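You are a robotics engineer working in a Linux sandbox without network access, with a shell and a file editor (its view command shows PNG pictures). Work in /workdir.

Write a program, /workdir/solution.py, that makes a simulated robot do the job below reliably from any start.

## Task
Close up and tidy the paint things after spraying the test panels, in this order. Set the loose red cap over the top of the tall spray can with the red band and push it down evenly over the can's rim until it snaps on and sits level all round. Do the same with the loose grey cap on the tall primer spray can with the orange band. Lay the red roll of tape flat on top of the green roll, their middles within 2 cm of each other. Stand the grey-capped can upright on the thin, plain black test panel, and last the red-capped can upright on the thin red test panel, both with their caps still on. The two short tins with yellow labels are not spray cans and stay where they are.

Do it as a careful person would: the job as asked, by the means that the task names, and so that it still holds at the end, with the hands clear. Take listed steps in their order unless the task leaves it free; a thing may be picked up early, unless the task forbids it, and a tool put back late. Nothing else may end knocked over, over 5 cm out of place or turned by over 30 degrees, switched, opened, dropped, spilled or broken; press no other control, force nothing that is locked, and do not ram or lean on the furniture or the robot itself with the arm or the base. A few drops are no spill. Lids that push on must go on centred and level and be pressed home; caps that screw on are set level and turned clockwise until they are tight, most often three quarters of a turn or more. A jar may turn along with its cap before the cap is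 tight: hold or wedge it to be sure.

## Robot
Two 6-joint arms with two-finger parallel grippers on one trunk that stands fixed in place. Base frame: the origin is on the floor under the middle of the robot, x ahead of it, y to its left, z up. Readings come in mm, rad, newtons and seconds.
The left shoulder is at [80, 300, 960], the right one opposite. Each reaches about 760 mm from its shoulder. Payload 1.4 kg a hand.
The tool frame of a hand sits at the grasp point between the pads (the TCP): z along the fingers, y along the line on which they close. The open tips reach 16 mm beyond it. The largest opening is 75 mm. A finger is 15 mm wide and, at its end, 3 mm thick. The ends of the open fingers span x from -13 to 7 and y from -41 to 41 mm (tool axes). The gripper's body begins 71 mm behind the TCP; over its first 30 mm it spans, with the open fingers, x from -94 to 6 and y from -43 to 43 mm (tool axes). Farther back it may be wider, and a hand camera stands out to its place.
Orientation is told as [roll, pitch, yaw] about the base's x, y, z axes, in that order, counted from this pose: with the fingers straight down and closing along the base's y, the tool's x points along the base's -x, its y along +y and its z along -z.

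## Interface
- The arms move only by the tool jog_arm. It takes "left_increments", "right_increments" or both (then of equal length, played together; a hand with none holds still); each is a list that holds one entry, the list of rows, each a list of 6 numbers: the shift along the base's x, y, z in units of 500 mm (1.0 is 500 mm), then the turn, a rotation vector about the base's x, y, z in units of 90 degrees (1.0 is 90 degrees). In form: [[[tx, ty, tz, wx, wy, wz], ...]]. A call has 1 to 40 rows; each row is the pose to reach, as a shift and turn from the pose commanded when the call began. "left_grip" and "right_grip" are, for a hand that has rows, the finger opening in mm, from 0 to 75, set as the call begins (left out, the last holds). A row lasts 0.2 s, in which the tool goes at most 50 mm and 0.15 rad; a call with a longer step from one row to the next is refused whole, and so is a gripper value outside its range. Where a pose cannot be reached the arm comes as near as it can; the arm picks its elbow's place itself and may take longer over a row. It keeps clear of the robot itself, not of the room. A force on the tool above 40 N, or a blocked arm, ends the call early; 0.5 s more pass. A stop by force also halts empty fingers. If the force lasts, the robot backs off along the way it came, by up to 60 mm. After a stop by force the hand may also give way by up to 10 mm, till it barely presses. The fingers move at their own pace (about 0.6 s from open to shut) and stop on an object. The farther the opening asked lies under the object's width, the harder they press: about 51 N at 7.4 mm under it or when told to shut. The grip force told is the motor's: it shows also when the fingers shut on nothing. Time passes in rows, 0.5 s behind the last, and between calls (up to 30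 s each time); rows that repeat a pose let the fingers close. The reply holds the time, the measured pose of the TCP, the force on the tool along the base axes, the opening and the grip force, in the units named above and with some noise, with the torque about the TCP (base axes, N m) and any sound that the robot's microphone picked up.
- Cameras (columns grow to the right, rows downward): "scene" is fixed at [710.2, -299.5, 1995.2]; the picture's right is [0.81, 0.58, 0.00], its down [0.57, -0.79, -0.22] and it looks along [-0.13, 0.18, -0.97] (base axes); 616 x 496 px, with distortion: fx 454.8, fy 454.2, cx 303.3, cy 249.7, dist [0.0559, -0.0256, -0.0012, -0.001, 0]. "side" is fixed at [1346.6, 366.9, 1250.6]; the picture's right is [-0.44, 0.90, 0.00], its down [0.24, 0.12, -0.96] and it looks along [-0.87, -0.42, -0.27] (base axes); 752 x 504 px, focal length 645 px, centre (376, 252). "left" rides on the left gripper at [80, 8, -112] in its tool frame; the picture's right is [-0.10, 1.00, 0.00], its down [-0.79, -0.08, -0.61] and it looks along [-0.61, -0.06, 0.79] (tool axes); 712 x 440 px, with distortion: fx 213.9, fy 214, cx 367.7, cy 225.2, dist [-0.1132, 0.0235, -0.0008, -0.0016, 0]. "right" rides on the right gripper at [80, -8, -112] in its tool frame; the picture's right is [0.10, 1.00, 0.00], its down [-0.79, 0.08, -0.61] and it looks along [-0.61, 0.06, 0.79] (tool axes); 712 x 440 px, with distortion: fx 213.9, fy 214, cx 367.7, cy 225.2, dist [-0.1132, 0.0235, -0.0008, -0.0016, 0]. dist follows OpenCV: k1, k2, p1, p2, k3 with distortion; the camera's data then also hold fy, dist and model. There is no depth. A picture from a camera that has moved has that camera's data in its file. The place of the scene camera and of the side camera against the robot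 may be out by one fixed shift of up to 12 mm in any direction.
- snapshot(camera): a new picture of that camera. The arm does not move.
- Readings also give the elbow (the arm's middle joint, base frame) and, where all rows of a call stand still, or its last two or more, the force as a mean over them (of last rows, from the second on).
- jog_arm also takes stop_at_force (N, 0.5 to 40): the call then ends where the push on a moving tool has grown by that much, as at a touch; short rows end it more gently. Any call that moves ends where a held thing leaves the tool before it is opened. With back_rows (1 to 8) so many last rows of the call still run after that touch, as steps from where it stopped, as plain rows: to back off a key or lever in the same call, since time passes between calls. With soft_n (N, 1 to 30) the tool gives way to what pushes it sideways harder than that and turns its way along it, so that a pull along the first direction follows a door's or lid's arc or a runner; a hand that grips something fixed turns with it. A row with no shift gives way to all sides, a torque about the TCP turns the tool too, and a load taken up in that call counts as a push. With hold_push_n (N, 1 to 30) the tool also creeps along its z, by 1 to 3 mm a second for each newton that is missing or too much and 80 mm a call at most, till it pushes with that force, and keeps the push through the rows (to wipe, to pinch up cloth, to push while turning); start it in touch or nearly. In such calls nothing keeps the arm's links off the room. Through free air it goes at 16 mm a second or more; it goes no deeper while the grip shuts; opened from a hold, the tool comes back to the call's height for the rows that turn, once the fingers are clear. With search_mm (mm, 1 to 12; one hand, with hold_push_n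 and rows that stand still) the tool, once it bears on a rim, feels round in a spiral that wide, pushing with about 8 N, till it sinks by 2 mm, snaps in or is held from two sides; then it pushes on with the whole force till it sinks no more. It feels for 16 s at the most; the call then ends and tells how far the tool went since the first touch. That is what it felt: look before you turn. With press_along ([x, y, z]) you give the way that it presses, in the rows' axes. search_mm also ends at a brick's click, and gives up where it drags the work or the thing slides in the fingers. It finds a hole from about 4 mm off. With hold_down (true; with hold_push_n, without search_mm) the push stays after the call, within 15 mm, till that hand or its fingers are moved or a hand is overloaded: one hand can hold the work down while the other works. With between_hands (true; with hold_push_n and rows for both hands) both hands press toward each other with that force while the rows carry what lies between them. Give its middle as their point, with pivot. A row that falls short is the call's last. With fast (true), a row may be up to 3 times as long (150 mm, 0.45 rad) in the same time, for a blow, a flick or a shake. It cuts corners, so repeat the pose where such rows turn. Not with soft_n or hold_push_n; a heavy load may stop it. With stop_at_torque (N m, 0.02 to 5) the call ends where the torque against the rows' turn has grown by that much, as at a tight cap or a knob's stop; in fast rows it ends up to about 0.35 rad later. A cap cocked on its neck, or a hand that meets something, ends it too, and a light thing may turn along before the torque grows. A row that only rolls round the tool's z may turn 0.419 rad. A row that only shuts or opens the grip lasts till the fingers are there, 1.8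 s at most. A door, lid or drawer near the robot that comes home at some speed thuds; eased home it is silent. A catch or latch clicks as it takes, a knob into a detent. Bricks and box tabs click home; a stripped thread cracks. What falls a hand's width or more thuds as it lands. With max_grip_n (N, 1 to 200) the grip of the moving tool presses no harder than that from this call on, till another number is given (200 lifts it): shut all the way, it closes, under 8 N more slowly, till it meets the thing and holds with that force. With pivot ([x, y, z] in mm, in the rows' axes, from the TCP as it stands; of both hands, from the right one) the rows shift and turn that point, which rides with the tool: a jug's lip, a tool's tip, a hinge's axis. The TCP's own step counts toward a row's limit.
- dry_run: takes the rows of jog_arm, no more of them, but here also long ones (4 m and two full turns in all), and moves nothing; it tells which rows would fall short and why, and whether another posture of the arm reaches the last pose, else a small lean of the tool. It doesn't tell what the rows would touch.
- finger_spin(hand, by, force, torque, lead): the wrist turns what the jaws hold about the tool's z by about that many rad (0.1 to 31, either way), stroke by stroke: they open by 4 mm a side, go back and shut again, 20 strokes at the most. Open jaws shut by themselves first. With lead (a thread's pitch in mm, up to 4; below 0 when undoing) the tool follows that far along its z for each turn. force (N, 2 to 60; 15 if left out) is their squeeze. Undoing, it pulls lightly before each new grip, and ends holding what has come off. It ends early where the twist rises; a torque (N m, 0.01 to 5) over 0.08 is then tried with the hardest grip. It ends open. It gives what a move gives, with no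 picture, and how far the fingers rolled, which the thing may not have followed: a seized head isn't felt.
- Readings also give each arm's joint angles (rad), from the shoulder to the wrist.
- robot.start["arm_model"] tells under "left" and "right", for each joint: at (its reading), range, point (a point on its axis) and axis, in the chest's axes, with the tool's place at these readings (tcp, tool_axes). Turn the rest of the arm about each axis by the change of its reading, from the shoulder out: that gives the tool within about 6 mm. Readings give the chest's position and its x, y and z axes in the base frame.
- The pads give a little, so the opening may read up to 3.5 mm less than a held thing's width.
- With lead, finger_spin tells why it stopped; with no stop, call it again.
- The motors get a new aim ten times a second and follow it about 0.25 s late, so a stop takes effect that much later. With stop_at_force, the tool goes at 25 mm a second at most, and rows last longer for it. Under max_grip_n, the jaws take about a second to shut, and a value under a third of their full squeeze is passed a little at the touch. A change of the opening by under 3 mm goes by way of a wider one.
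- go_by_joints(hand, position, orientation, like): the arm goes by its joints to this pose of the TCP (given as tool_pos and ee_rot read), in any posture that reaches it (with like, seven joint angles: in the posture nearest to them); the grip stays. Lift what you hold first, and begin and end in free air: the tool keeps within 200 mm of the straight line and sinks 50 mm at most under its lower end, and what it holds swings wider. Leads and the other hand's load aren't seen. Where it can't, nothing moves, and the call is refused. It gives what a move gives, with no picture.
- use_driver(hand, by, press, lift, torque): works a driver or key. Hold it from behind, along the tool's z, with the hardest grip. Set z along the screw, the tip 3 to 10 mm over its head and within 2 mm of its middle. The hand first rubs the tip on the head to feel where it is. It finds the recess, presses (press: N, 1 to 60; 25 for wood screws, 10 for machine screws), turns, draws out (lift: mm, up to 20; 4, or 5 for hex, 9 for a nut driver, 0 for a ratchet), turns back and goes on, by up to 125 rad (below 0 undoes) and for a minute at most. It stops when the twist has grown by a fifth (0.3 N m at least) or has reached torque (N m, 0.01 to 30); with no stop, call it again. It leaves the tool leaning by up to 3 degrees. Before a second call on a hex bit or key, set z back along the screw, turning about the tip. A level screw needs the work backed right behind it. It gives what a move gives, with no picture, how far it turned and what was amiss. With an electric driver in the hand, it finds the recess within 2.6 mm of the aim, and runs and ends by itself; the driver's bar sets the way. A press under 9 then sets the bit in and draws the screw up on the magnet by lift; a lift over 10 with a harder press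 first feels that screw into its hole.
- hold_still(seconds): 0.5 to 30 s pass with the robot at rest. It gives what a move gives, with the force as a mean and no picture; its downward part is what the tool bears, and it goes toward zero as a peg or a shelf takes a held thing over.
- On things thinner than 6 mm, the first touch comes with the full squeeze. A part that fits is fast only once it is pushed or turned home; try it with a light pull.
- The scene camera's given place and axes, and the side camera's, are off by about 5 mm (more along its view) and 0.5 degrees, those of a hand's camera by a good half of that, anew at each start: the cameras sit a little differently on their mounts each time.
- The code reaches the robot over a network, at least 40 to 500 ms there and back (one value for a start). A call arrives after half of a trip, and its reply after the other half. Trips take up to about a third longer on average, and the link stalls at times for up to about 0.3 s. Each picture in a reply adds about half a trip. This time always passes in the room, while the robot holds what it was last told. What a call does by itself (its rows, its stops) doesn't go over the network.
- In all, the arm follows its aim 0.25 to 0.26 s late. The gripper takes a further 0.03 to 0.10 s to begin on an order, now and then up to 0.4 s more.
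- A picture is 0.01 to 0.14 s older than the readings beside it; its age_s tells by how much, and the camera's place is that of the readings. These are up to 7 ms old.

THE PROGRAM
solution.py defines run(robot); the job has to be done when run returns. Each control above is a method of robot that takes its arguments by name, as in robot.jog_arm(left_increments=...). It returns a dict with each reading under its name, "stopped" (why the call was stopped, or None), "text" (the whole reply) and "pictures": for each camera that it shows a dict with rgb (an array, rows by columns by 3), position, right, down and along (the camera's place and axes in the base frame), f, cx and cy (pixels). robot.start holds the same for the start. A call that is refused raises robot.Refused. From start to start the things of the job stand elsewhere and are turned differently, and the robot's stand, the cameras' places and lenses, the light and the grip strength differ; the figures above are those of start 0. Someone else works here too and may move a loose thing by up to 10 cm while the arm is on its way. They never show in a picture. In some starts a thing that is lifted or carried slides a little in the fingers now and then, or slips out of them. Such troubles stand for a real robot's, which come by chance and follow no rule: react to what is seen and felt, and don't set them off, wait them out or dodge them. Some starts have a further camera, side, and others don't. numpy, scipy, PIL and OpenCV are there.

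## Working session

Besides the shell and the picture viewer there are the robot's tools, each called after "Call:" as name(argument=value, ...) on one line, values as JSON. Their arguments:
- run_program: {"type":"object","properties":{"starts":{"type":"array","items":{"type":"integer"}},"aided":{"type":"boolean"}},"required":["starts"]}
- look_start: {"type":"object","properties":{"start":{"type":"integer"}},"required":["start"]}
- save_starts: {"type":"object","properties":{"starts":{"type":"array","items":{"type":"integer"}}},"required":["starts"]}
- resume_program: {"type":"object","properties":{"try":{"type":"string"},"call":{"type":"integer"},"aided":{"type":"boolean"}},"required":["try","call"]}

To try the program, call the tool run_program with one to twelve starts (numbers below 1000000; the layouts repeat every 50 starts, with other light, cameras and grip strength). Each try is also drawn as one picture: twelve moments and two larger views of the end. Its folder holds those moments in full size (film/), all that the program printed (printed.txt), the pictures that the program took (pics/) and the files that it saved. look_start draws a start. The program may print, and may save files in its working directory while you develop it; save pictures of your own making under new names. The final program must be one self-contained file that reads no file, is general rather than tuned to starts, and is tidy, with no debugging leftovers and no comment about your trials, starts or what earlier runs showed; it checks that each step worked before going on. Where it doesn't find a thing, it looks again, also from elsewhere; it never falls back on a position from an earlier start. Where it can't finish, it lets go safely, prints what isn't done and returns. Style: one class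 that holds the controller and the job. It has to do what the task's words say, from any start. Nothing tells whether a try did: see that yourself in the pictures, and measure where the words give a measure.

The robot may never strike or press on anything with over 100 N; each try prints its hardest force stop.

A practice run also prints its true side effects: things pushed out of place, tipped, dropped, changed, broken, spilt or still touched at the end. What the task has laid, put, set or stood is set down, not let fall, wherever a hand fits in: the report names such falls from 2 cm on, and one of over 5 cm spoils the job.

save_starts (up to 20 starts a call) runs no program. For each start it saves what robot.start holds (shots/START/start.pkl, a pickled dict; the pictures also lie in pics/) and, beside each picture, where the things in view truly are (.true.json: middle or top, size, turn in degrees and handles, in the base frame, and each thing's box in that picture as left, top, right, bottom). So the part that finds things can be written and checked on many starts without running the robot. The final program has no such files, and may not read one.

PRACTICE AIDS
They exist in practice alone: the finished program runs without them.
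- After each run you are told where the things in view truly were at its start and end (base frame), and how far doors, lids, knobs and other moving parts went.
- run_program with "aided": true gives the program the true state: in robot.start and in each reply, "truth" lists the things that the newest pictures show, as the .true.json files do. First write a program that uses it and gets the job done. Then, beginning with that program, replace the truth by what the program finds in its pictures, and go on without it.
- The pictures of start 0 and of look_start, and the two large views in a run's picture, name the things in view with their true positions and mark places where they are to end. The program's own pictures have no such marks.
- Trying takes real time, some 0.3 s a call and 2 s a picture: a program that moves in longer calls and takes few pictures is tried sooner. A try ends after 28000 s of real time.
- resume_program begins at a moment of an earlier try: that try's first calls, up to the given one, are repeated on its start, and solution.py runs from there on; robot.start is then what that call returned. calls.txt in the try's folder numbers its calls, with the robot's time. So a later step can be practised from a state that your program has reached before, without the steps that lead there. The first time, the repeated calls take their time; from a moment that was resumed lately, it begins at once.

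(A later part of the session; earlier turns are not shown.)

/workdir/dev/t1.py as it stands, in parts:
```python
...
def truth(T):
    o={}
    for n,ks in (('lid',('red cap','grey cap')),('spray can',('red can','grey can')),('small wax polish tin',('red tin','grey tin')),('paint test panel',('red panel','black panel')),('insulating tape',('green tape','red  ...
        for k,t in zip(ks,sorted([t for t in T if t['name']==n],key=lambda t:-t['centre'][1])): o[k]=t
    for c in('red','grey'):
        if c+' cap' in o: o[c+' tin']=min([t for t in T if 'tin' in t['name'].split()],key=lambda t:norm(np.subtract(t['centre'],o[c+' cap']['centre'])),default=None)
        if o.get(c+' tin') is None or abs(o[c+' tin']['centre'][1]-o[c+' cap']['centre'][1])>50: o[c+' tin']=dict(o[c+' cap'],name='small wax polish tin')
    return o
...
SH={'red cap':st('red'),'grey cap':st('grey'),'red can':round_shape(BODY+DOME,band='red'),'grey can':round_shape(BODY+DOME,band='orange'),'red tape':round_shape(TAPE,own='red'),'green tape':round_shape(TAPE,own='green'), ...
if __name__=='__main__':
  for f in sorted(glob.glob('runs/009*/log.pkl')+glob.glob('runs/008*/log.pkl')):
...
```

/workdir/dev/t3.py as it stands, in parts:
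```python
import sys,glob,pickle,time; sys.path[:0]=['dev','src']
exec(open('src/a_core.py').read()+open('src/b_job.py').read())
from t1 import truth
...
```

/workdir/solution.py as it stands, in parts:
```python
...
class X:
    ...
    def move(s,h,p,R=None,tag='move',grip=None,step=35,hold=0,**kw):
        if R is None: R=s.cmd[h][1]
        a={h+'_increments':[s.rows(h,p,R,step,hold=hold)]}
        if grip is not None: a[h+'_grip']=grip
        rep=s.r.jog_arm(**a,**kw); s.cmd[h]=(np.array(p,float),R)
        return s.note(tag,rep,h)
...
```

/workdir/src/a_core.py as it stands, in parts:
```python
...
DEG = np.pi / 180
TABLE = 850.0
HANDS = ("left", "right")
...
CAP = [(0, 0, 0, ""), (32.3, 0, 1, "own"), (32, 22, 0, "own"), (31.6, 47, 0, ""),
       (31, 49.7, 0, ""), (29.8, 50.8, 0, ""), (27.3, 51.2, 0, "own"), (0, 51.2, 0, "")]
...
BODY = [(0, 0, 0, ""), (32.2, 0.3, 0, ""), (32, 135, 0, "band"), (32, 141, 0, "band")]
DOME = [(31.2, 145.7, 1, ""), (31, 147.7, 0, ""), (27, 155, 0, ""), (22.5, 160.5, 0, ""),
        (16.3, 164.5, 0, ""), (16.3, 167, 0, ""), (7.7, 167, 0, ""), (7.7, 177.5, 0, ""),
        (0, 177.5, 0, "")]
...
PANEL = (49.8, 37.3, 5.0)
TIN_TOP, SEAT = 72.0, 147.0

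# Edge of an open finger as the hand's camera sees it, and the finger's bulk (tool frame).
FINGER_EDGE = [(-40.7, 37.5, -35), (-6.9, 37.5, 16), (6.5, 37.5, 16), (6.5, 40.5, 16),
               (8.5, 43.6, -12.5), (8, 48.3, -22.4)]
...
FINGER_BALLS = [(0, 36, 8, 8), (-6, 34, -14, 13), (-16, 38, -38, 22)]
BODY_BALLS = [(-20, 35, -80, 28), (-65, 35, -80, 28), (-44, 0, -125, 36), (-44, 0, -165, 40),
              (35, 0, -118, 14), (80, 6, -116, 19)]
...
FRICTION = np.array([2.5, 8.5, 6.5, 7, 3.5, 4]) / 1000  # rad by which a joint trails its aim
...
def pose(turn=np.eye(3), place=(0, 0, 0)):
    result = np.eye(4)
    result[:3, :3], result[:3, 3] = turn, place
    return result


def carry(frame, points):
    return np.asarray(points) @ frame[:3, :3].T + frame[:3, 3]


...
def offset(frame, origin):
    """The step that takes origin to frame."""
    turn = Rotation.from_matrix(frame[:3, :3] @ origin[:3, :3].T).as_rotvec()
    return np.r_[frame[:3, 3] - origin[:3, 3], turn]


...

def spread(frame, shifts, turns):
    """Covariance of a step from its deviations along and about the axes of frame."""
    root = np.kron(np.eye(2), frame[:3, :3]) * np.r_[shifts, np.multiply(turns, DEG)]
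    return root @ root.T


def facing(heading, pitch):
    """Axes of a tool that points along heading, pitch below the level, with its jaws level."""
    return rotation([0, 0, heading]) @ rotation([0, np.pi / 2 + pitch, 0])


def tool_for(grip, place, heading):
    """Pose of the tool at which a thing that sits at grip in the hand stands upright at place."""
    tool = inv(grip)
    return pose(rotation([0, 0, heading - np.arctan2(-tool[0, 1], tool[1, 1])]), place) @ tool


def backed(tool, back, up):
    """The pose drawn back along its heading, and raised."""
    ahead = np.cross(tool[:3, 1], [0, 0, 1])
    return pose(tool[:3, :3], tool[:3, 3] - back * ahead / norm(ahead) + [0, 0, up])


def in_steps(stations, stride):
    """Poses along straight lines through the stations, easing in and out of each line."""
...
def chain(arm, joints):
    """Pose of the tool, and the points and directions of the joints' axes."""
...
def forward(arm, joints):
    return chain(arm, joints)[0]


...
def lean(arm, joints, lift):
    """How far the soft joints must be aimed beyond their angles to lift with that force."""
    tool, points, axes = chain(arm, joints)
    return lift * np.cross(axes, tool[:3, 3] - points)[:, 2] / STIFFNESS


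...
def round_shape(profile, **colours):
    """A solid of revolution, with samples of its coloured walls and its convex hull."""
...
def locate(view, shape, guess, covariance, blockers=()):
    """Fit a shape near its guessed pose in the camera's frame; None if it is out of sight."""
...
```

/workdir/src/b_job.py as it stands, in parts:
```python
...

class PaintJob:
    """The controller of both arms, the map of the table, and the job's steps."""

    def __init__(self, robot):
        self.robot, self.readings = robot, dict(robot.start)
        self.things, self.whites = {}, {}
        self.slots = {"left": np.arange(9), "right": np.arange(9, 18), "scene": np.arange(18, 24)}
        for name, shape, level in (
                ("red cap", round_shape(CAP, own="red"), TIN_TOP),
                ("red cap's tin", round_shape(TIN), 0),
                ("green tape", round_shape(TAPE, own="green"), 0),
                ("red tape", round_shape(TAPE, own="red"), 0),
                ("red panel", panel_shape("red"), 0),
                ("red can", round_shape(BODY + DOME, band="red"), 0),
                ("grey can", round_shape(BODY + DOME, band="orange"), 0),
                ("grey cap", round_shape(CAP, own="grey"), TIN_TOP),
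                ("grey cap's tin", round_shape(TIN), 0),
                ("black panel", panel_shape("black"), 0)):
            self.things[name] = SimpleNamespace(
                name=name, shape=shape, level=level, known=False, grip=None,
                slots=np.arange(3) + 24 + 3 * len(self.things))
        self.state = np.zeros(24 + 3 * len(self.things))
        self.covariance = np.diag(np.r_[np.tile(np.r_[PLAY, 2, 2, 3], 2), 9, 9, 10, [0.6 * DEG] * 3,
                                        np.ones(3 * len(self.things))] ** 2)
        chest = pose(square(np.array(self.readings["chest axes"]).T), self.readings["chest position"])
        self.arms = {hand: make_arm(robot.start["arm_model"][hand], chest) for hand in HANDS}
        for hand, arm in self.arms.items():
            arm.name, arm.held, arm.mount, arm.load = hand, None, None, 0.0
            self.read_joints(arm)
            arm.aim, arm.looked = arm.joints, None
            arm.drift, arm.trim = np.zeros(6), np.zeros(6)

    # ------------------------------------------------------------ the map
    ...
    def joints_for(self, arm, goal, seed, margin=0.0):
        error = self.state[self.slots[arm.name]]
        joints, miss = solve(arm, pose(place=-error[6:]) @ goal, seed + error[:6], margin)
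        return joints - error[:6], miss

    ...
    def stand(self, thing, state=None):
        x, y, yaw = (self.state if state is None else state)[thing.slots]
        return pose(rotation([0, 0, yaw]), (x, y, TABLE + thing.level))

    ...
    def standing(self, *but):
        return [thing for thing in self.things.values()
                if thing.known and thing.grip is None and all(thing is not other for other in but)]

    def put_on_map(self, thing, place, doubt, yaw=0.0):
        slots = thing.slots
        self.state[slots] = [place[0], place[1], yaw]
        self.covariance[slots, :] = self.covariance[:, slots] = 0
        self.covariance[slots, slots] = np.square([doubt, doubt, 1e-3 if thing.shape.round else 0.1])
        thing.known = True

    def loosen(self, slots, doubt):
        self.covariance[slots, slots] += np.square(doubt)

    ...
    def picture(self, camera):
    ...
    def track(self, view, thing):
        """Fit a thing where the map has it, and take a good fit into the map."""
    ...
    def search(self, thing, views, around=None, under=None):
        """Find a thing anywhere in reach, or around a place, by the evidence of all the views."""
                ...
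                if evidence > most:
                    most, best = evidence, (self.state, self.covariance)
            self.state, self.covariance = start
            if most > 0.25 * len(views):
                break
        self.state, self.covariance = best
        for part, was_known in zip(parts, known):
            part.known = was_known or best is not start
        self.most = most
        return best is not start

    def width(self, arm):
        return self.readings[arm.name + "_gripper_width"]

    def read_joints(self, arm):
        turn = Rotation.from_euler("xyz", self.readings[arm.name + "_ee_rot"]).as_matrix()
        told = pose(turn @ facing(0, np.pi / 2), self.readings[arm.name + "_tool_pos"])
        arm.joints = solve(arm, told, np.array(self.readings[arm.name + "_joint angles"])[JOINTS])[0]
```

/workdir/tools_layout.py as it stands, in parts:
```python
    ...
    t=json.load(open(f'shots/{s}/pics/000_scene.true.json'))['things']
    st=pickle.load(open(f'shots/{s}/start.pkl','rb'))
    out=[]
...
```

```bash
cd /workdir; python - <<'E'
s=open('src/a_core.py').read()
s=s.replace('''def spread(frame, shifts, turns):
    """Covariance of a step from its deviations along and about the axes of frame."""
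    root = np.kron(np.eye(2), frame[:3, :3]) * np.r_[shifts, np.multiply(turns, DEG)]
''','''def spread(frame, shifts, turns, lever=(0, 0, 0)):
    """Covariance of a step, lever away from frame, from deviations along and about its axes."""
    root = np.kron(np.eye(2), frame[:3, :3]) * np.r_[shifts, np.multiply(turns, DEG)]
    root[:3] += np.cross(root[3:].T, lever).T
''')
s=s.replace('''def tool_for(''','''def grip_at(height, pitch, lead=0.0):
    """Pose in the tool's frame of an upright thing gripped at that height, lead ahead of the TCP."""
    return inv(pose(facing(0, pitch), (-lead, 0, height)))


def cap_grip(pitch):
    return grip_at(28, pitch)


def can_grip(pitch):
    return grip_at(110, pitch, 2)


def tape_grip(pitch):
    """The fingers' lowest corners meet the roll's sides, just clear of the table."""
    sin, cos = np.sin(pitch), np.cos(pitch)
    return grip_at(3 + 16 * sin + 7 * cos, pitch, 16 * cos - 7 * sin - 1)


def tool_for(''')
s=s.replace('''TIN_TOP, SEAT = 72.0, 147.0
''','''TIN_TOP, SEAT = 72.0, 147.0
CAPPED = BODY + DOME[:1] + [(r, z + SEAT, 0, colour) for r, z, _, colour in CAP[1:]]
CAN_WEIGHT = 3.0
''')
open('src/a_core.py','w').write(s)
s=open('src/b_job.py').read()
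s=s.replace('''class PaintJob:''','''class Setback(Exception):
    """A step cannot go on as planned."""


class PaintJob:''')
s=s.replace('''            arm.drift, arm.trim = np.zeros(6), np.zeros(6)
''','''            arm.drift = np.zeros(6)
''')
s=s.replace("        self.most = most\n","        self.most = most\n")
open('src/b_job.py','w').write(s)
E
cat > src/c_move.py <<'E'

    def survey(self):
        """Park both arms and map everything from the scene camera and both hands."""
        for arm in self.arms.values():
            self.park(arm)
        views = [self.picture(camera) for camera in ("scene", *HANDS)]
        for thing in self.things.values():
            if not thing.known and "tin" not in thing.name:
                self.search(thing, views, under=self.things.get(thing.name + "'s tin"))

    def look(self, arm, focus=None):
        """Update the map from the hand's camera. A setback if focus is not where it was."""
        view = self.picture(arm.name)
        if arm.held:
            self.check_grip(arm, view)
        eye = self.eye(view)[:3, 3]
        if focus:
            self.loosen(focus.slots[:2], 1.5)
        lost = False
        for thing in sorted(self.standing(), key=lambda thing: (
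                thing is not focus) * norm(self.place(thing) - eye))[:6]:
            fit = self.track(view, thing)
            lost |= thing is focus and not (fit and fit.good)
        if lost:
            focus.known = self.search(focus, [view], around=self.place(focus))
            raise Setback(f"the {focus.name} is not where it was")
        return view

    def check_grip(self, arm, view):
        """Measure how the held thing sits in the fingers."""
        thing, tool = arm.held, inv(arm.mount)
        guess = tool @ thing.grip
        doubt = spread(tool, (5, 1, 5), (1, 4, 1), guess[:3, 3] - tool[:3, 3])
        fit = locate(view, thing.shape, guess, doubt, view.hand)
        if fit and fit.edges > 0.4:
            thing.grip = arm.mount @ fit.frame
        return fit

    # ------------------------------------------------------------ moving

    def play(self, arm, aims, **options):
        """Send the arm through these aims of its joints."""
        rows, last = [], arm.aim
        for aim in aims:
            step = offset(forward(arm, aim), forward(arm, last))
            count = int(max(norm(step[:3]) / 45, norm(step[3:]) / 0.135)) + 1
            rows += [last + (aim - last) * (k + 1) / count for k in range(count)]
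            last = aim
        for first in range(0, len(rows), 40):
            origin, part = forward(arm, arm.aim), rows[first:first + 40]
            steps = [(offset(forward(arm, aim), origin) / np.repeat([500, 90 * DEG], 3)).tolist()
                     for aim in part]
            reply = self.robot.jog_arm(**{arm.name + "_increments": [steps]}, **options)
            self.readings.update(reply)
            self.read_joints(arm)
            arm.aim = part[-1]
            if reply["stopped"]:
                arm.aim, arm.drift = arm.joints, np.zeros(6)
                raise Setback(f"the {arm.name} arm was stopped: {reply['stopped']}")
        return reply

    def follow(self, arm, stations, stride=35, load=None):
        """Move the tool along straight lines, allowing for the joints' friction and the load."""
        joints, aims = arm.joints, []
        trim = arm.aim - joints - FRICTION * arm.drift - lean(arm, joints, arm.load)
        arm.load = arm.load if load is None else load
        for goal in in_steps([self.tool(arm), *stations], stride):
            onward = self.joints_for(arm, goal, joints, 0.03)[0]
            arm.drift, joints = (arm.drift + (onward - joints) / 0.002).clip(-1, 1), onward
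            aims.append(joints + trim + FRICTION * arm.drift + lean(arm, joints, arm.load))
        self.play(arm, aims)
        return joints - arm.joints

    def is_at(self, arm, goal, tolerance):
        miss = offset(goal, self.tool(arm))
        return (abs(miss[:3] @ goal[:3, 1]) < tolerance and norm(miss[:3]) < 1.7 * tolerance
                and norm(miss[3:]) < (0.5 + 0.5 * tolerance) * DEG)

    def settle(self, arm, goal, tolerance, stride=20):
        for _ in range(4):
            if self.is_at(arm, goal, tolerance):
                break
            self.follow(arm, [goal], stride)

    def home_in(self, arm, focus, goal, tolerance):
        """Look and move by turns until the tool is at goal(), which hangs on the map."""
        for _ in range(5):
            self.settle(arm, goal(), 0.7 * tolerance)
            self.look(arm, focus)
            if self.is_at(arm, goal(), tolerance):
                return
        if not self.is_at(arm, goal(), 2.5 * tolerance):
            raise Setback(f"the {arm.name} hand cannot be lined up with the {focus.name}")

    def set_jaws(self, arm, opening):
        self.play(arm, [arm.aim] * 4, **{arm.name + "_grip": opening})

    # ------------------------------------------------------------ planning

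    def room(self, arm, tools, load, but, seed=None):
        """Least free space along these poses of the tool; negative where they are out of reach."""
        joints, least = arm.joints if seed is None else seed, 40.0
        balls = np.array([(x, side * y, z, r) for x, y, z, r in FINGER_BALLS + BODY_BALLS
                          for side in (1, -1)], float)
        high = np.arange(len(balls)) >= 2 * len(FINGER_BALLS)
        if load is not None:
            shape, grip = load
            rims = [(np.cos(a) * shape.radius, np.sin(a) * shape.radius, z)
                    for a in np.arange(12) * 30 * DEG for z in (0, shape.height)]
            balls = np.vstack([balls, np.c_[carry(grip, rims), np.zeros(len(rims))]])
        things = self.standing(*but)
        spots = np.array([self.place(thing, thing.shape.height) for thing in things])
        radii = np.array([thing.shape.radius for thing in things])
        for tool in tools:
            joints, miss = self.joints_for(arm, tool, joints, 0.12)
            if miss > 1:
                return min(least, -50 - miss)
            points = chain(arm, joints)[1]
            forearm = np.linspace(points[2], points[3], 7)
            centres = np.vstack([carry(tool, balls[:, :3]), forearm, points[4]])
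            sizes = np.r_[balls[:, 3], [38] * 8]
            wide = norm(centres[:, None, :2] - spots[:, :2], axis=2) - radii
            over = centres[:, None, 2] - spots[:, 2]
            gaps = np.hypot(wide.clip(0), over.clip(0)) + np.maximum(wide, over).clip(None, 0)
            least = min(least, (gaps.min(1) - sizes).min(),
                        (centres[:, 2] - sizes)[:len(high)][high].min() - TABLE)
        return least

    def bearing(self, arm, place):
        return np.arctan2(place[1] - arm.points[0, 1], place[0] - arm.points[0, 0])

    def best_heading(self, arm, grip, place, stand_offs, load, but):
        """The heading that leaves the hand most room at a place and on the way in, with its merit."""
        options = []
        for aside in (0, -8, 8, -16, 16, -24, 24, -32, 32, -42, 42, -54, 54):
            heading = self.bearing(arm, place) + aside * DEG
            tool = tool_for(grip, place, heading)
            room = self.room(arm, [backed(tool, *off) for off in stand_offs], load, but, arm.zero)
            options.append((min(room, 25) - 0.12 * abs(aside), heading))
            if room >= 25 or (aside == 0 and room < -70):
                break
        return max(options)

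    def plan(self, thing, style, target, but):
        """Choose the hand, the pitch and the heading with which to pick a thing for its target."""
        options = []
        for arm in self.arms.values():
            for rank, pitch in enumerate(style.pitches):
                grip = style.grip(pitch * DEG)
                there, _ = self.best_heading(arm, grip, target, style.leaving, (thing.shape, grip), but)
                if there < -50:
                    continue
                here, heading = self.best_heading(arm, grip, self.place(thing), style.coming, None, but[:1] + [
                    other for other in self.standing() if norm(self.place(other)[:2] - self.place(thing)[:2]) < 30])
                far = norm(self.place(thing) - arm.points[0]) + norm(target - arm.points[0])
                options.append((min(here, there) - rank - far / 100, arm, grip, heading, here, there, pitch))
                if min(here, there) >= 22:
                    break
        merit, arm, grip, heading, *self.why = max(options, key=lambda option: option[0], default=[-99] * 4)
        if merit < -40:
            raise Setback(f"there is no room or reach to move the {thing.name}")
        return arm, grip, heading

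    def travel(self, arm, goal, but=()):
        """Go to a pose by the shortest of some detours that keeps clear of the mapped things."""
        def detour(tool, back, height):
            inward = np.r_[arm.points[0, :2] - tool[:2, 3], 0]
            place = tool[:3, 3] + inward * min(back, max(0, norm(inward) - 330)) / norm(inward)
            return pose(tool[:3, :3], [*place[:2], max(height, place[2])])

        start = self.tool(arm)
        load = (arm.held.shape, arm.held.grip) if arm.held else None
        wanted = min(25, min(self.room(arm, [end], load, but) for end in (start, goal)) - 2)
        low, high = sorted((start[2, 3], goal[2, 3]))
        ways = [[goal]]
        for height, back in product((high, high + 35, high + 75, high + 120, high + 180), (0, 60, 130, 220)):
            over = [detour(start, back, height), detour(goal, back, height)]
            ways.append(over + [goal])
            if back:
                ways.append([detour(start, 0, height), *over, detour(goal, 0, height), goal])
                ways.append([detour(start, back, low), *over, goal])
        ways.sort(key=lambda way: sum(norm((b - a)[:3, 3]) for a, b in zip([start] + way, way)))
        best = -np.inf, None
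        for way in ways:
            room = self.room(arm, in_steps([start, *way], 40), load, but)
            if room > best[0]:
                best = room, way
            if room >= wanted:
                break
        self.why = wanted, best[0], len(best[1])
        if best[0] < min(0, wanted - 5):
            raise Setback(f"the {arm.name} arm has no free way")
        self.follow(arm, best[1])

    def park(self, arm):
        side = np.sign(arm.points[0, 1])
        goal = pose(facing(-8 * DEG * side, 42 * DEG), (350, 260 * side, 1090))
        if arm.mount is None:
            self.follow(arm, [backed(self.tool(arm), 15, 105), goal])
        elif not self.is_at(arm, goal, 15):
            self.travel(arm, goal)
        self.play(arm, [arm.aim])

    # ------------------------------------------------------------ handling

    def pick(self, thing, style, target, but):
        """Grip a thing so that it can go to target, and lift it. Gives the arm that holds it."""
        arm, grip, heading = self.plan(thing, style, target, but)
        for other in self.arms.values():
            if other is not arm:
                self.park(other)

        def at(stand_off):
            return lambda: backed(tool_for(grip, self.place(thing), heading), *stand_off)

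        self.travel(arm, at(style.coming[0])())
        self.look(arm, thing)
        for stand_off, tolerance in zip(style.coming[1:], (3, 1.5, 2)):
            self.home_in(arm, thing, at(stand_off), tolerance)
        self.set_jaws(arm, 0)
        if abs(self.width(arm) - 2 * thing.shape.radius + 1) > 4:
            self.set_jaws(arm, 75)
            raise Setback(f"the fingers missed the {thing.name}")
        thing.grip, arm.held = inv(self.tool(arm)) @ self.stand(thing), thing
        self.look(arm)
        lag = self.follow(arm, [backed(self.tool(arm), 0, style.lift)], 15, style.weight)
        if style.weight:
            unit = lean(arm, arm.joints, 1.0)
            arm.load += lag @ unit / (unit @ unit)
        self.look(arm)
        return arm

    def bring(self, arm, style, base, level):
        """Carry the held thing over base and lower it until it is just short of that level."""
        thing = arm.held
        _, heading = self.best_heading(arm, thing.grip, self.place(base, level), style.leaving,
                                       (thing.shape, thing.grip), [base])

        def at(stand_off):
            return lambda: backed(tool_for(thing.grip, self.place(base, level), heading), *stand_off)

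        self.travel(arm, at(style.leaving[0])())
        self.look(arm, base if base.shape.round else None)
        for stand_off, tolerance in zip(style.leaving[1:], (3, 1.5, 1.2)):
            self.home_in(arm, base if base.shape.round else None, at(stand_off), tolerance)
        self.follow(arm, [at((0, -2))()], 5)

    def release(self, arm, style, level):
        thing, tool = arm.held, self.tool(arm)
        if arm.load:
            self.follow(arm, [tool], load=0.0)
        self.put_on_map(thing, (self.tool(arm) @ thing.grip)[:3, 3], 3)
        thing.level, thing.grip, arm.held = level, None, None
        self.set_jaws(arm, 75)
        self.follow(arm, [backed(self.tool(arm), *off) for off in style.coming[2:0:-1]], 20)

    def press(self, arm, force):
        """Push straight down and let up again, leaning each soft joint by its share of the force."""
        rising = list(np.arange(2, force + 1, 2))
        unit, rest = lean(arm, arm.joints, -1.0), arm.aim
        reply = self.play(arm, [rest + unit * push for push in rising + rising[::-1] + [0]])
        return "snap" in reply["text"]

    # ------------------------------------------------------------ steps

    def close_can(self, colour, band):
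        cap, can = self.things[colour + " cap"], self.things[colour + " can"]
        arm = self.holder(cap) or self.pick(cap, CAP_STYLE, self.place(can, SEAT), [can])
        self.bring(arm, CAP_STYLE, can, SEAT)
        if not any(self.press(arm, force) for force in (16, 20, 24)):
            raise Setback(f"the {cap.name} has not snapped on")
        self.release(arm, CAP_STYLE, SEAT)
        cap.known, can.shape = False, round_shape(CAPPED, band=band, own=colour)
        self.look(arm, can)

    def stack(self, name, base_name, style):
        thing, base = self.things[name], self.things[base_name]
        level = base.shape.height
        arm = self.holder(thing) or self.pick(thing, style, self.place(base, level), [base, thing])
        self.bring(arm, style, base, level)
        self.release(arm, style, level)
        self.look(arm, thing)

    def holder(self, thing):
        return next((arm for arm in self.arms.values() if arm.held is thing), None)

    def run(self):
        self.survey()
        for step, *details in ((self.close_can, "red", "red"), (self.close_can, "grey", "orange"),
                               (self.stack, "red tape", "green tape", TAPE_STYLE),
                               (self.stack, "grey can", "black panel", CAN_STYLE),
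                               (self.stack, "red can", "red panel", CAN_STYLE)):
            for _ in range(3):
                try:
                    step(*details)
                    break
                except Setback as why:
                    print(why)
                    if "not where" not in str(why) or not all(t.known for t in self.things.values() if "cap" not in t.name):
                        return
        for arm in self.arms.values():
            self.park(arm)


CAP_STYLE = SimpleNamespace(grip=cap_grip, pitches=(25, 20, 15, 11, 7, 3), weight=0.0, lift=35,
                            coming=[(100, 60), (60, 35), (28, 12), (0, 0)],
                            leaving=[(80, 55), (0, 48), (0, 22), (0, 9)])
TAPE_STYLE = SimpleNamespace(grip=tape_grip, pitches=(65, 57, 50, 43, 36, 30), weight=0.0, lift=35,
                             coming=[(35, 100), (15, 55), (4, 24), (0, 0)],
                             leaving=[(20, 50), (0, 25), (0, 10)])
CAN_STYLE = SimpleNamespace(grip=can_grip, pitches=(18, 14, 10, 6, 2), weight=CAN_WEIGHT, lift=30,
                            coming=[(130, 40), (75, 15), (35, 0), (0, 0)],
                            leaving=[(0, 45), (0, 25), (0, 10)])


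def run(robot):
    PaintJob(robot).run()
E
cat > dev/wrap.py <<'E'


# ---- development only
import pickle as _pk, time as _time, builtins as _bi, traceback as _tb
np.set_printoptions(precision=1,suppress=True,linewidth=220)
class _Proxy:
    def __init__(s,r,log): s.r=r; s.start=r.start; s.Refused=r.Refused; s.log=log; s.calls=[('start',{},r.start)]; s.truth=r.start.get('truth'); s.t=0; s.npic=0
    def __getattr__(s,n):
        def f(**k):
            rep=getattr(s.r,n)(**k); s.calls.append((n,k,rep)); s.t=rep.get('t',s.t)
            if n=='snapshot': s.truth=rep.get('truth'); s.npic+=1
            else:
                x=[l for l in rep['text'].split('\n') if not l.startswith(('left','right','chest','t:'))]
                if x: s.log('   TEXT',x)
            return rep
        return f
_KIND={'cap':'lid','can':'spray can','tape':'insulating tape','panel':'paint test panel','tin':'small wax polish tin'}
def _dev(robot,out='log.txt',save=True):
    fo=open(out,'w')
    def log(*a): _bi.print('%3d %5.0f'%(len(px.calls)-1,px.t),*a,file=fo); fo.flush()
    px=_Proxy(robot,log); j=PaintJob(px); depth=[0]; frames=[]
    global print
    print=lambda *a:(log('SAY',*a),_bi.print(int(px.t),*a))
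    def true(t,p):
        c=[o for o in px.truth or [] if o['name']==_KIND[t.name.split()[-1]]]
        if not c: return None
        o=min(c,key=lambda o:norm(np.array(o['centre'])-p)); return o if norm(np.array(o['centre'])[:2]-p[:2])<60 else None
    def wrap(n,post):
        f=getattr(j,n)
        def g(*a,**k):
            if n=='search': depth[0]+=1
            try: r=f(*a,**k)
            finally:
                if n=='search': depth[0]-=1
            post(r,*a,**k); return r
        setattr(j,n,g)
    def p_pic(v,c):
        frames.append(dict(call=len(px.calls)-1,fits=[]))
        if v.arm: log('PIC',c,'tool',j.tool(v.arm)[:3,3],'pitch %.1f'%(-np.arcsin(j.tool(v.arm)[2,2])/DEG),'dq',j.state[v.slots[:6]]/DEG,'w',j.width(v.arm))
    def p_track(fit,v,t):
        if fit and not depth[0]:
            o=true(t,j.place(t,t.shape.height/2)); frames[-1]['fits'].append((t.name,t.shape.height,fit.frame,fit.good))
            log('     %-14s %s e%.2f c%.2f s%.1f h%.1f'%(t.name,'ok' if fit.good else '--',fit.edges,fit.colour,fit.surprise,fit.share),'err',None if o is None else (j.place(t)[:2]-o['centre'][:2]), '' if o is None or o['tilt']<1 else 'TILT %s'%o['tilt'])
    def p_grip(fit,arm,v):
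        t=arm.held; P=j.tool(arm)@t.grip; hh={'cap':25.75,'can':89.5,'tape':9.5}[t.name.split()[-1]]; c=carry(P,[0,0,hh]); o=true(t,c)
        if fit: frames[-1]['fits'].append((t.name,t.shape.height,fit.frame,True))
        log('     HELD',t.name,'e%.2f c%.2f s%.1f h%.1f'%(fit.edges,fit.colour,fit.surprise,fit.share) if fit else None,'grip',carry(t.grip,[0,0,hh]),t.grip[:3,2]/DEG,'tilt',P[:2,2]/DEG,'err',None if o is None else (c-o['centre'],o['tilt']),'load %.2f'%arm.load)
    def p_search(r,t,views,**k):
        o=true(t,j.place(t,t.shape.height/2)); log('SEARCH',t.name,r,'%.2f'%getattr(j,'most',0),j.place(t),None if o is None else j.place(t)[:2]-o['centre'][:2])
    def p_follow(r,arm,st,*a,**k):
        e=offset(j.tool(arm),st[-1]); log('  move',arm.name[0],len(st),st[-1][:3,3],'miss',e[:3],e[3:]/DEG)
    wrap('picture',p_pic); wrap('track',p_track); wrap('check_grip',p_grip); wrap('search',p_search); wrap('follow',p_follow)
    wrap('plan',lambda r,t,*a:log('PLAN',t.name,r[0].name,'aside %.0f'%((r[2]-j.bearing(r[0],j.place(t)))/DEG),np.array(getattr(j,'why',0))))
    wrap('travel',lambda r,*a,**k:log('TRAVEL',np.array(getattr(j,'why',0))))
    wrap('press',lambda r,arm,f:log('PRESS',f,r,j.tool(arm)[:3,3]))
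    wrap('set_jaws',lambda r,arm,o:log('JAWS',o,j.width(arm),j.tool(arm)[:3,3]))
    t0=_time.process_time()
    try: j.run()
    except Exception: log(_tb.format_exc()); raise
    finally:
        log('END cpu',_time.process_time()-t0,'pics',px.npic); fo.close()
        if save:
            for n,k,r in px.calls:
                for p in r.get('pictures',{}).values(): p['rgb']=cv2.imencode('.png',np.ascontiguousarray(p['rgb']))[1]
            _pk.dump((px.calls,frames),open('log.pkl','wb'))
def run(robot): _dev(robot)
E
cat > build.sh <<'E'
#!/bin/bash
cd /workdir; cat src/a_core.py src/b_job.py src/c_move.py > dev/sol.py
if [ "$1" = final ]; then cp dev/sol.py solution.py; else cat dev/sol.py dev/wrap.py > solution.py; fi
python -c "import ast;ast.parse(open('solution.py').read())"
E
chmod +x build.sh; ./build.sh
cat > dev/t7.py <<'E'
"""planner on the true layouts"""
import sys,pickle,json,time; sys.path[:0]=['dev','src']
from sol import *
from t1 import truth
np.set_printoptions(precision=0,suppress=True,linewidth=220)
def lay(s):
    st=pickle.load(open(f'shots/{s}/start.pkl','rb')); T=[]
    for c in('scene','side','left','right'):
        try: th=json.load(open(f'shots/{s}/pics/000_{c}.true.json'))['things']
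        except FileNotFoundError: continue
        T+=[o for o in th if not any(u['name']==o['name'] and norm(np.subtract(u['centre'],o['centre']))<5 for u in T)]
    return st,truth(T)
def job(s):
    st,T=lay(s); j=PaintJob(SimpleNamespace(start=st)); out='%2d'%s; t0=time.time()
    try:
        for t in j.things.values(): j.put_on_map(t,T[t.name.replace(" cap's","")]['centre'],1)
    except KeyError as e: return out+str(e)
    G=j.things
    for a,b,style in(('red cap','red can',CAP_STYLE),('grey cap','grey can',CAP_STYLE),('red tape','green tape',TAPE_STYLE),('grey can','black panel',CAN_STYLE),('red can','red panel',CAN_STYLE)):
        lv=SEAT if style is CAP_STYLE else G[b].shape.height
        try:
            arm,g,h=j.plan(G[a],style,j.place(G[b],lv),[G[b],G[a]]); out+=' | %s %3.0f %3.0f p%2d a%3.0f'%(arm.name[0],*j.why,(h-j.bearing(arm,j.place(G[a])))/DEG)
        except Setback: out+=' | NONE %s'%j.why
        if style is CAP_STYLE: G[a].known=False; G[b].shape=round_shape(CAPPED,own='red',band='red')
        else: j.put_on_map(G[a],j.place(G[b]),1); G[a].level=lv
    return out+' t%.0f'%(time.time()-t0)
if __name__=='__main__':
    from multiprocessing import Pool
    for o in Pool(2).imap(job,range(40)): print(o)
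E
OMP_NUM_THREADS=1 python dev/t7.py
```

```text
 0 | l  25  25 p15 a  0 | r  25  25 p25 a  0 | r  25  25 p65 a  0 | r  25  25 p18 a  0 | l  25  25 p18 a  0 t2
 1 | l  25  25 p25 a  0 | r  25  25 p25 a  0 | r  25  25 p65 a  0 | r  25  25 p18 a  0 | l  25  25 p18 a  0 t2
 2 | l  25  25 p25 a  0 | r  25  25 p25 a  0 | r  25  25 p65 a  0 | r  24  25 p18 a -8 | l  25  25 p18 a  0 t1
 3 | l  25  25 p25 a  0 | r  25  25 p25 a  0 | r  25  25 p65 a  0 | r  25  25 p18 a  0 | l  25  25 p18 a  0 t0
 4 | l  25  25 p25 a  0 | r  25  25 p25 a  0 | r  25  25 p65 a  0 | r  22  25 p18 a-24 | l  25  25 p18 a  0 t1
 5 | l  25  25 p25 a  0 | r  25  25 p25 a  0 | r  25  25 p65 a  0 | r  23  25 p18 a-16 | l  25  25 p18 a  0 t2
 6 | l  25  25 p25 a  0 | r  25  25 p25 a  0 | r  25  25 p65 a  0 | r  25  25 p18 a  0 | l  25  25 p18 a  0 t1
 7 | l  25  25 p25 a  0 | r  25  25 p20 a  0 | r  25  25 p65 a  0 | r  25  25 p18 a  0 | l  25  25 p18 a  0 t1
 8 | l  25  25 p25 a  0 | r  25  25 p25 a  0 | r  25  25 p65 a  0 | r  25  25 p18 a  0 | l  25  25 p18 a  0 t1
 9 | l  25  25 p25 a  0 | r  25  25 p25 a  0 | r  25  25 p65 a  0 | r  25  25 p18 a  0 | l  25  25 p18 a  0 t2
10 | l  25  25 p25 a  0 | r  25  25 p25 a  0 | r  25  25 p65 a  0 | r  25  25 p18 a  0 | l  25  25 p18 a  0 t2
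11 | l  25  25 p25 a  0 | r  25  25 p25 a  0 | r  25  25 p65 a  0 | r  25  25 p18 a  0 | l  25  25 p18 a  0 t2
12 | l  25  25 p25 a  0 | r  25  25 p25 a  0 | r  25  25 p65 a  0 | r  25  25 p18 a  0 | l  25  25 p18 a  0 t2
13 | l  25  25 p25 a  0 | r  25  25 p25 a  0 | r  25  25 p65 a  0 | r  25  25 p18 a  0 | l  25  25 p18 a  0 t1
14 | l  25  25 p25 a  0 | r  25  25 p25 a  0 | r  25  25 p65 a  0 | r  25  25 p18 a  0 | l  25  25 p18 a  0 t2
15 | l  25  25 p25 a  0 | r  25  25 p25 a  0 | r  25  25 p65 a  0 | r  25  25 p18 a  0 | l  25  25 p18 a  0 t1
16 | l  25  25 p25 a  0 | r  25  25 p25 a  0 | r  25  25 p65 a  0 | r  25  25 p18 a  0 | l  25  25 p18 a  0 t1
17 | l  25  25 p25 a  0 | r  25  25 p25 a  0 | r  25  16 p65 a  0 | r  25  25 p18 a  0 | l  25  25 p18 a  0 t2
18 | l  25  25 p25 a  0 | r  25  25 p25 a  0 | r  25  25 p50 a  0 | r  25  25 p18 a  0 | l  25  25 p18 a  0 t1
19 | l  25  25 p25 a  0 | r  25  25 p25 a  0 | r  25  25 p65 a  0 | r  25  25 p18 a  0 | l  25  25 p18 a  0 t1
20 | l  25  25 p25 a  0 | r  25  25 p25 a  0 | r  25  25 p57 a  0 | r  22  25 p18 a 24 | l  25  25 p18 a  0 t2
21 | l  25  25 p25 a  0 | r  25  25 p25 a  0 | r  25  25 p65 a  0 | r  25  25 p18 a  0 | l  25  25 p18 a  0 t1
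22 | l  25  25 p25 a  0 | r  25  25 p25 a  0 | r  25  25 p65 a  0 | r  25  25 p18 a  0 | l  25  25 p18 a  0 t2
23 | l  25  25 p25 a  0 | r  25  25 p25 a  0 | r  25  25 p65 a  0 | r  25  25 p18 a  0 | l  25  25 p18 a  0 t1
24 | l  25  25 p25 a  0 | r  25  25 p25 a  0 | r  25  25 p65 a  0 | r  25  25 p18 a  0 | l  25  25 p18 a  0 t2
25 | l  25  25 p25 a  0 | r  25  25 p25 a  0 | r  25  25 p65 a  0 | r  22  25 p18 a-24 | l  25  25 p18 a  0 t1
26 | l  25  25 p25 a  0 | r  25  25 p25 a  0 | r  22  25 p65 a 24 | r  25  25 p18 a  0 | l  25  25 p18 a  0 t1
27 | l  25  25 p25 a  0 | r  25  25 p25 a  0 | r  25  25 p57 a  0 | r  25  25 p18 a  0 | l  25  25 p18 a  0 t1
28 | l  25  25 p25 a  0 | r  25  25 p25 a  0 | r  25  25 p65 a  0 | r  25  25 p18 a  0 | l  25  25 p18 a  0 t3
29 | l  25  25 p11 a  0 | r  25  25 p20 a  0 | r  25  25 p57 a  0 | r  25  25 p18 a  0 | l  25  25 p18 a  0 t2
30 | l  25  25 p25 a  0 | r  25  25 p25 a  0 | r  25  25 p65 a  0 | r  25  25 p18 a  0 | l  25  25 p18 a  0 t1
31 | l  25  25 p25 a  0 | r  25  25 p25 a  0 | r  25  25 p65 a  0 | r  25  25 p18 a  0 | l  25  25 p18 a  0 t2
32 | l  25  25 p25 a  0 | r  25  25 p25 a  0 | r  21  25 p57 a 32 | r  22  25 p18 a 24 | l  25  25 p18 a  0 t1
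33 | l  25  25 p25 a  0 | r  25  25 p25 a  0 | r  25  25 p65 a  0 | r  25  25 p18 a  0 | l  25  25 p18 a  0 t2
34 | l  25  25 p25 a  0 | r  25  25 p25 a  0 | r  25  25 p65 a  0 | r  25  25 p18 a  0 | l  25  25 p18 a  0 t3
35 | l  25  25 p25 a  0 | r  25  25 p25 a  0 | r  25  25 p65 a  0 | r  25  25 p18 a  0 | l  25  25 p18 a  0 t1
36 | l  25  25 p25 a  0 | r  25  25 p25 a  0 | r  25  25 p65 a  0 | r  22  25 p18 a-24 | l  25  25 p18 a  0 t1
37 | l  25  25 p25 a  0 | r  25  25 p25 a  0 | r  25  25 p65 a  0 | r  25  25 p18 a  0 | l  25  25 p18 a  0 t1
38 | l  25  25 p25 a  0 | r  25  25 p25 a  0 | r  25  25 p65 a  0 | r  25  25 p18 a  0 | l  25  25 p18 a  0 t1
39 | l  25  25 p25 a  0 | r  25  25 p25 a  0 | r  25  25 p65 a  0 | r  25  25 p18 a  0 | l  25  25 p18 a  0 t1
```

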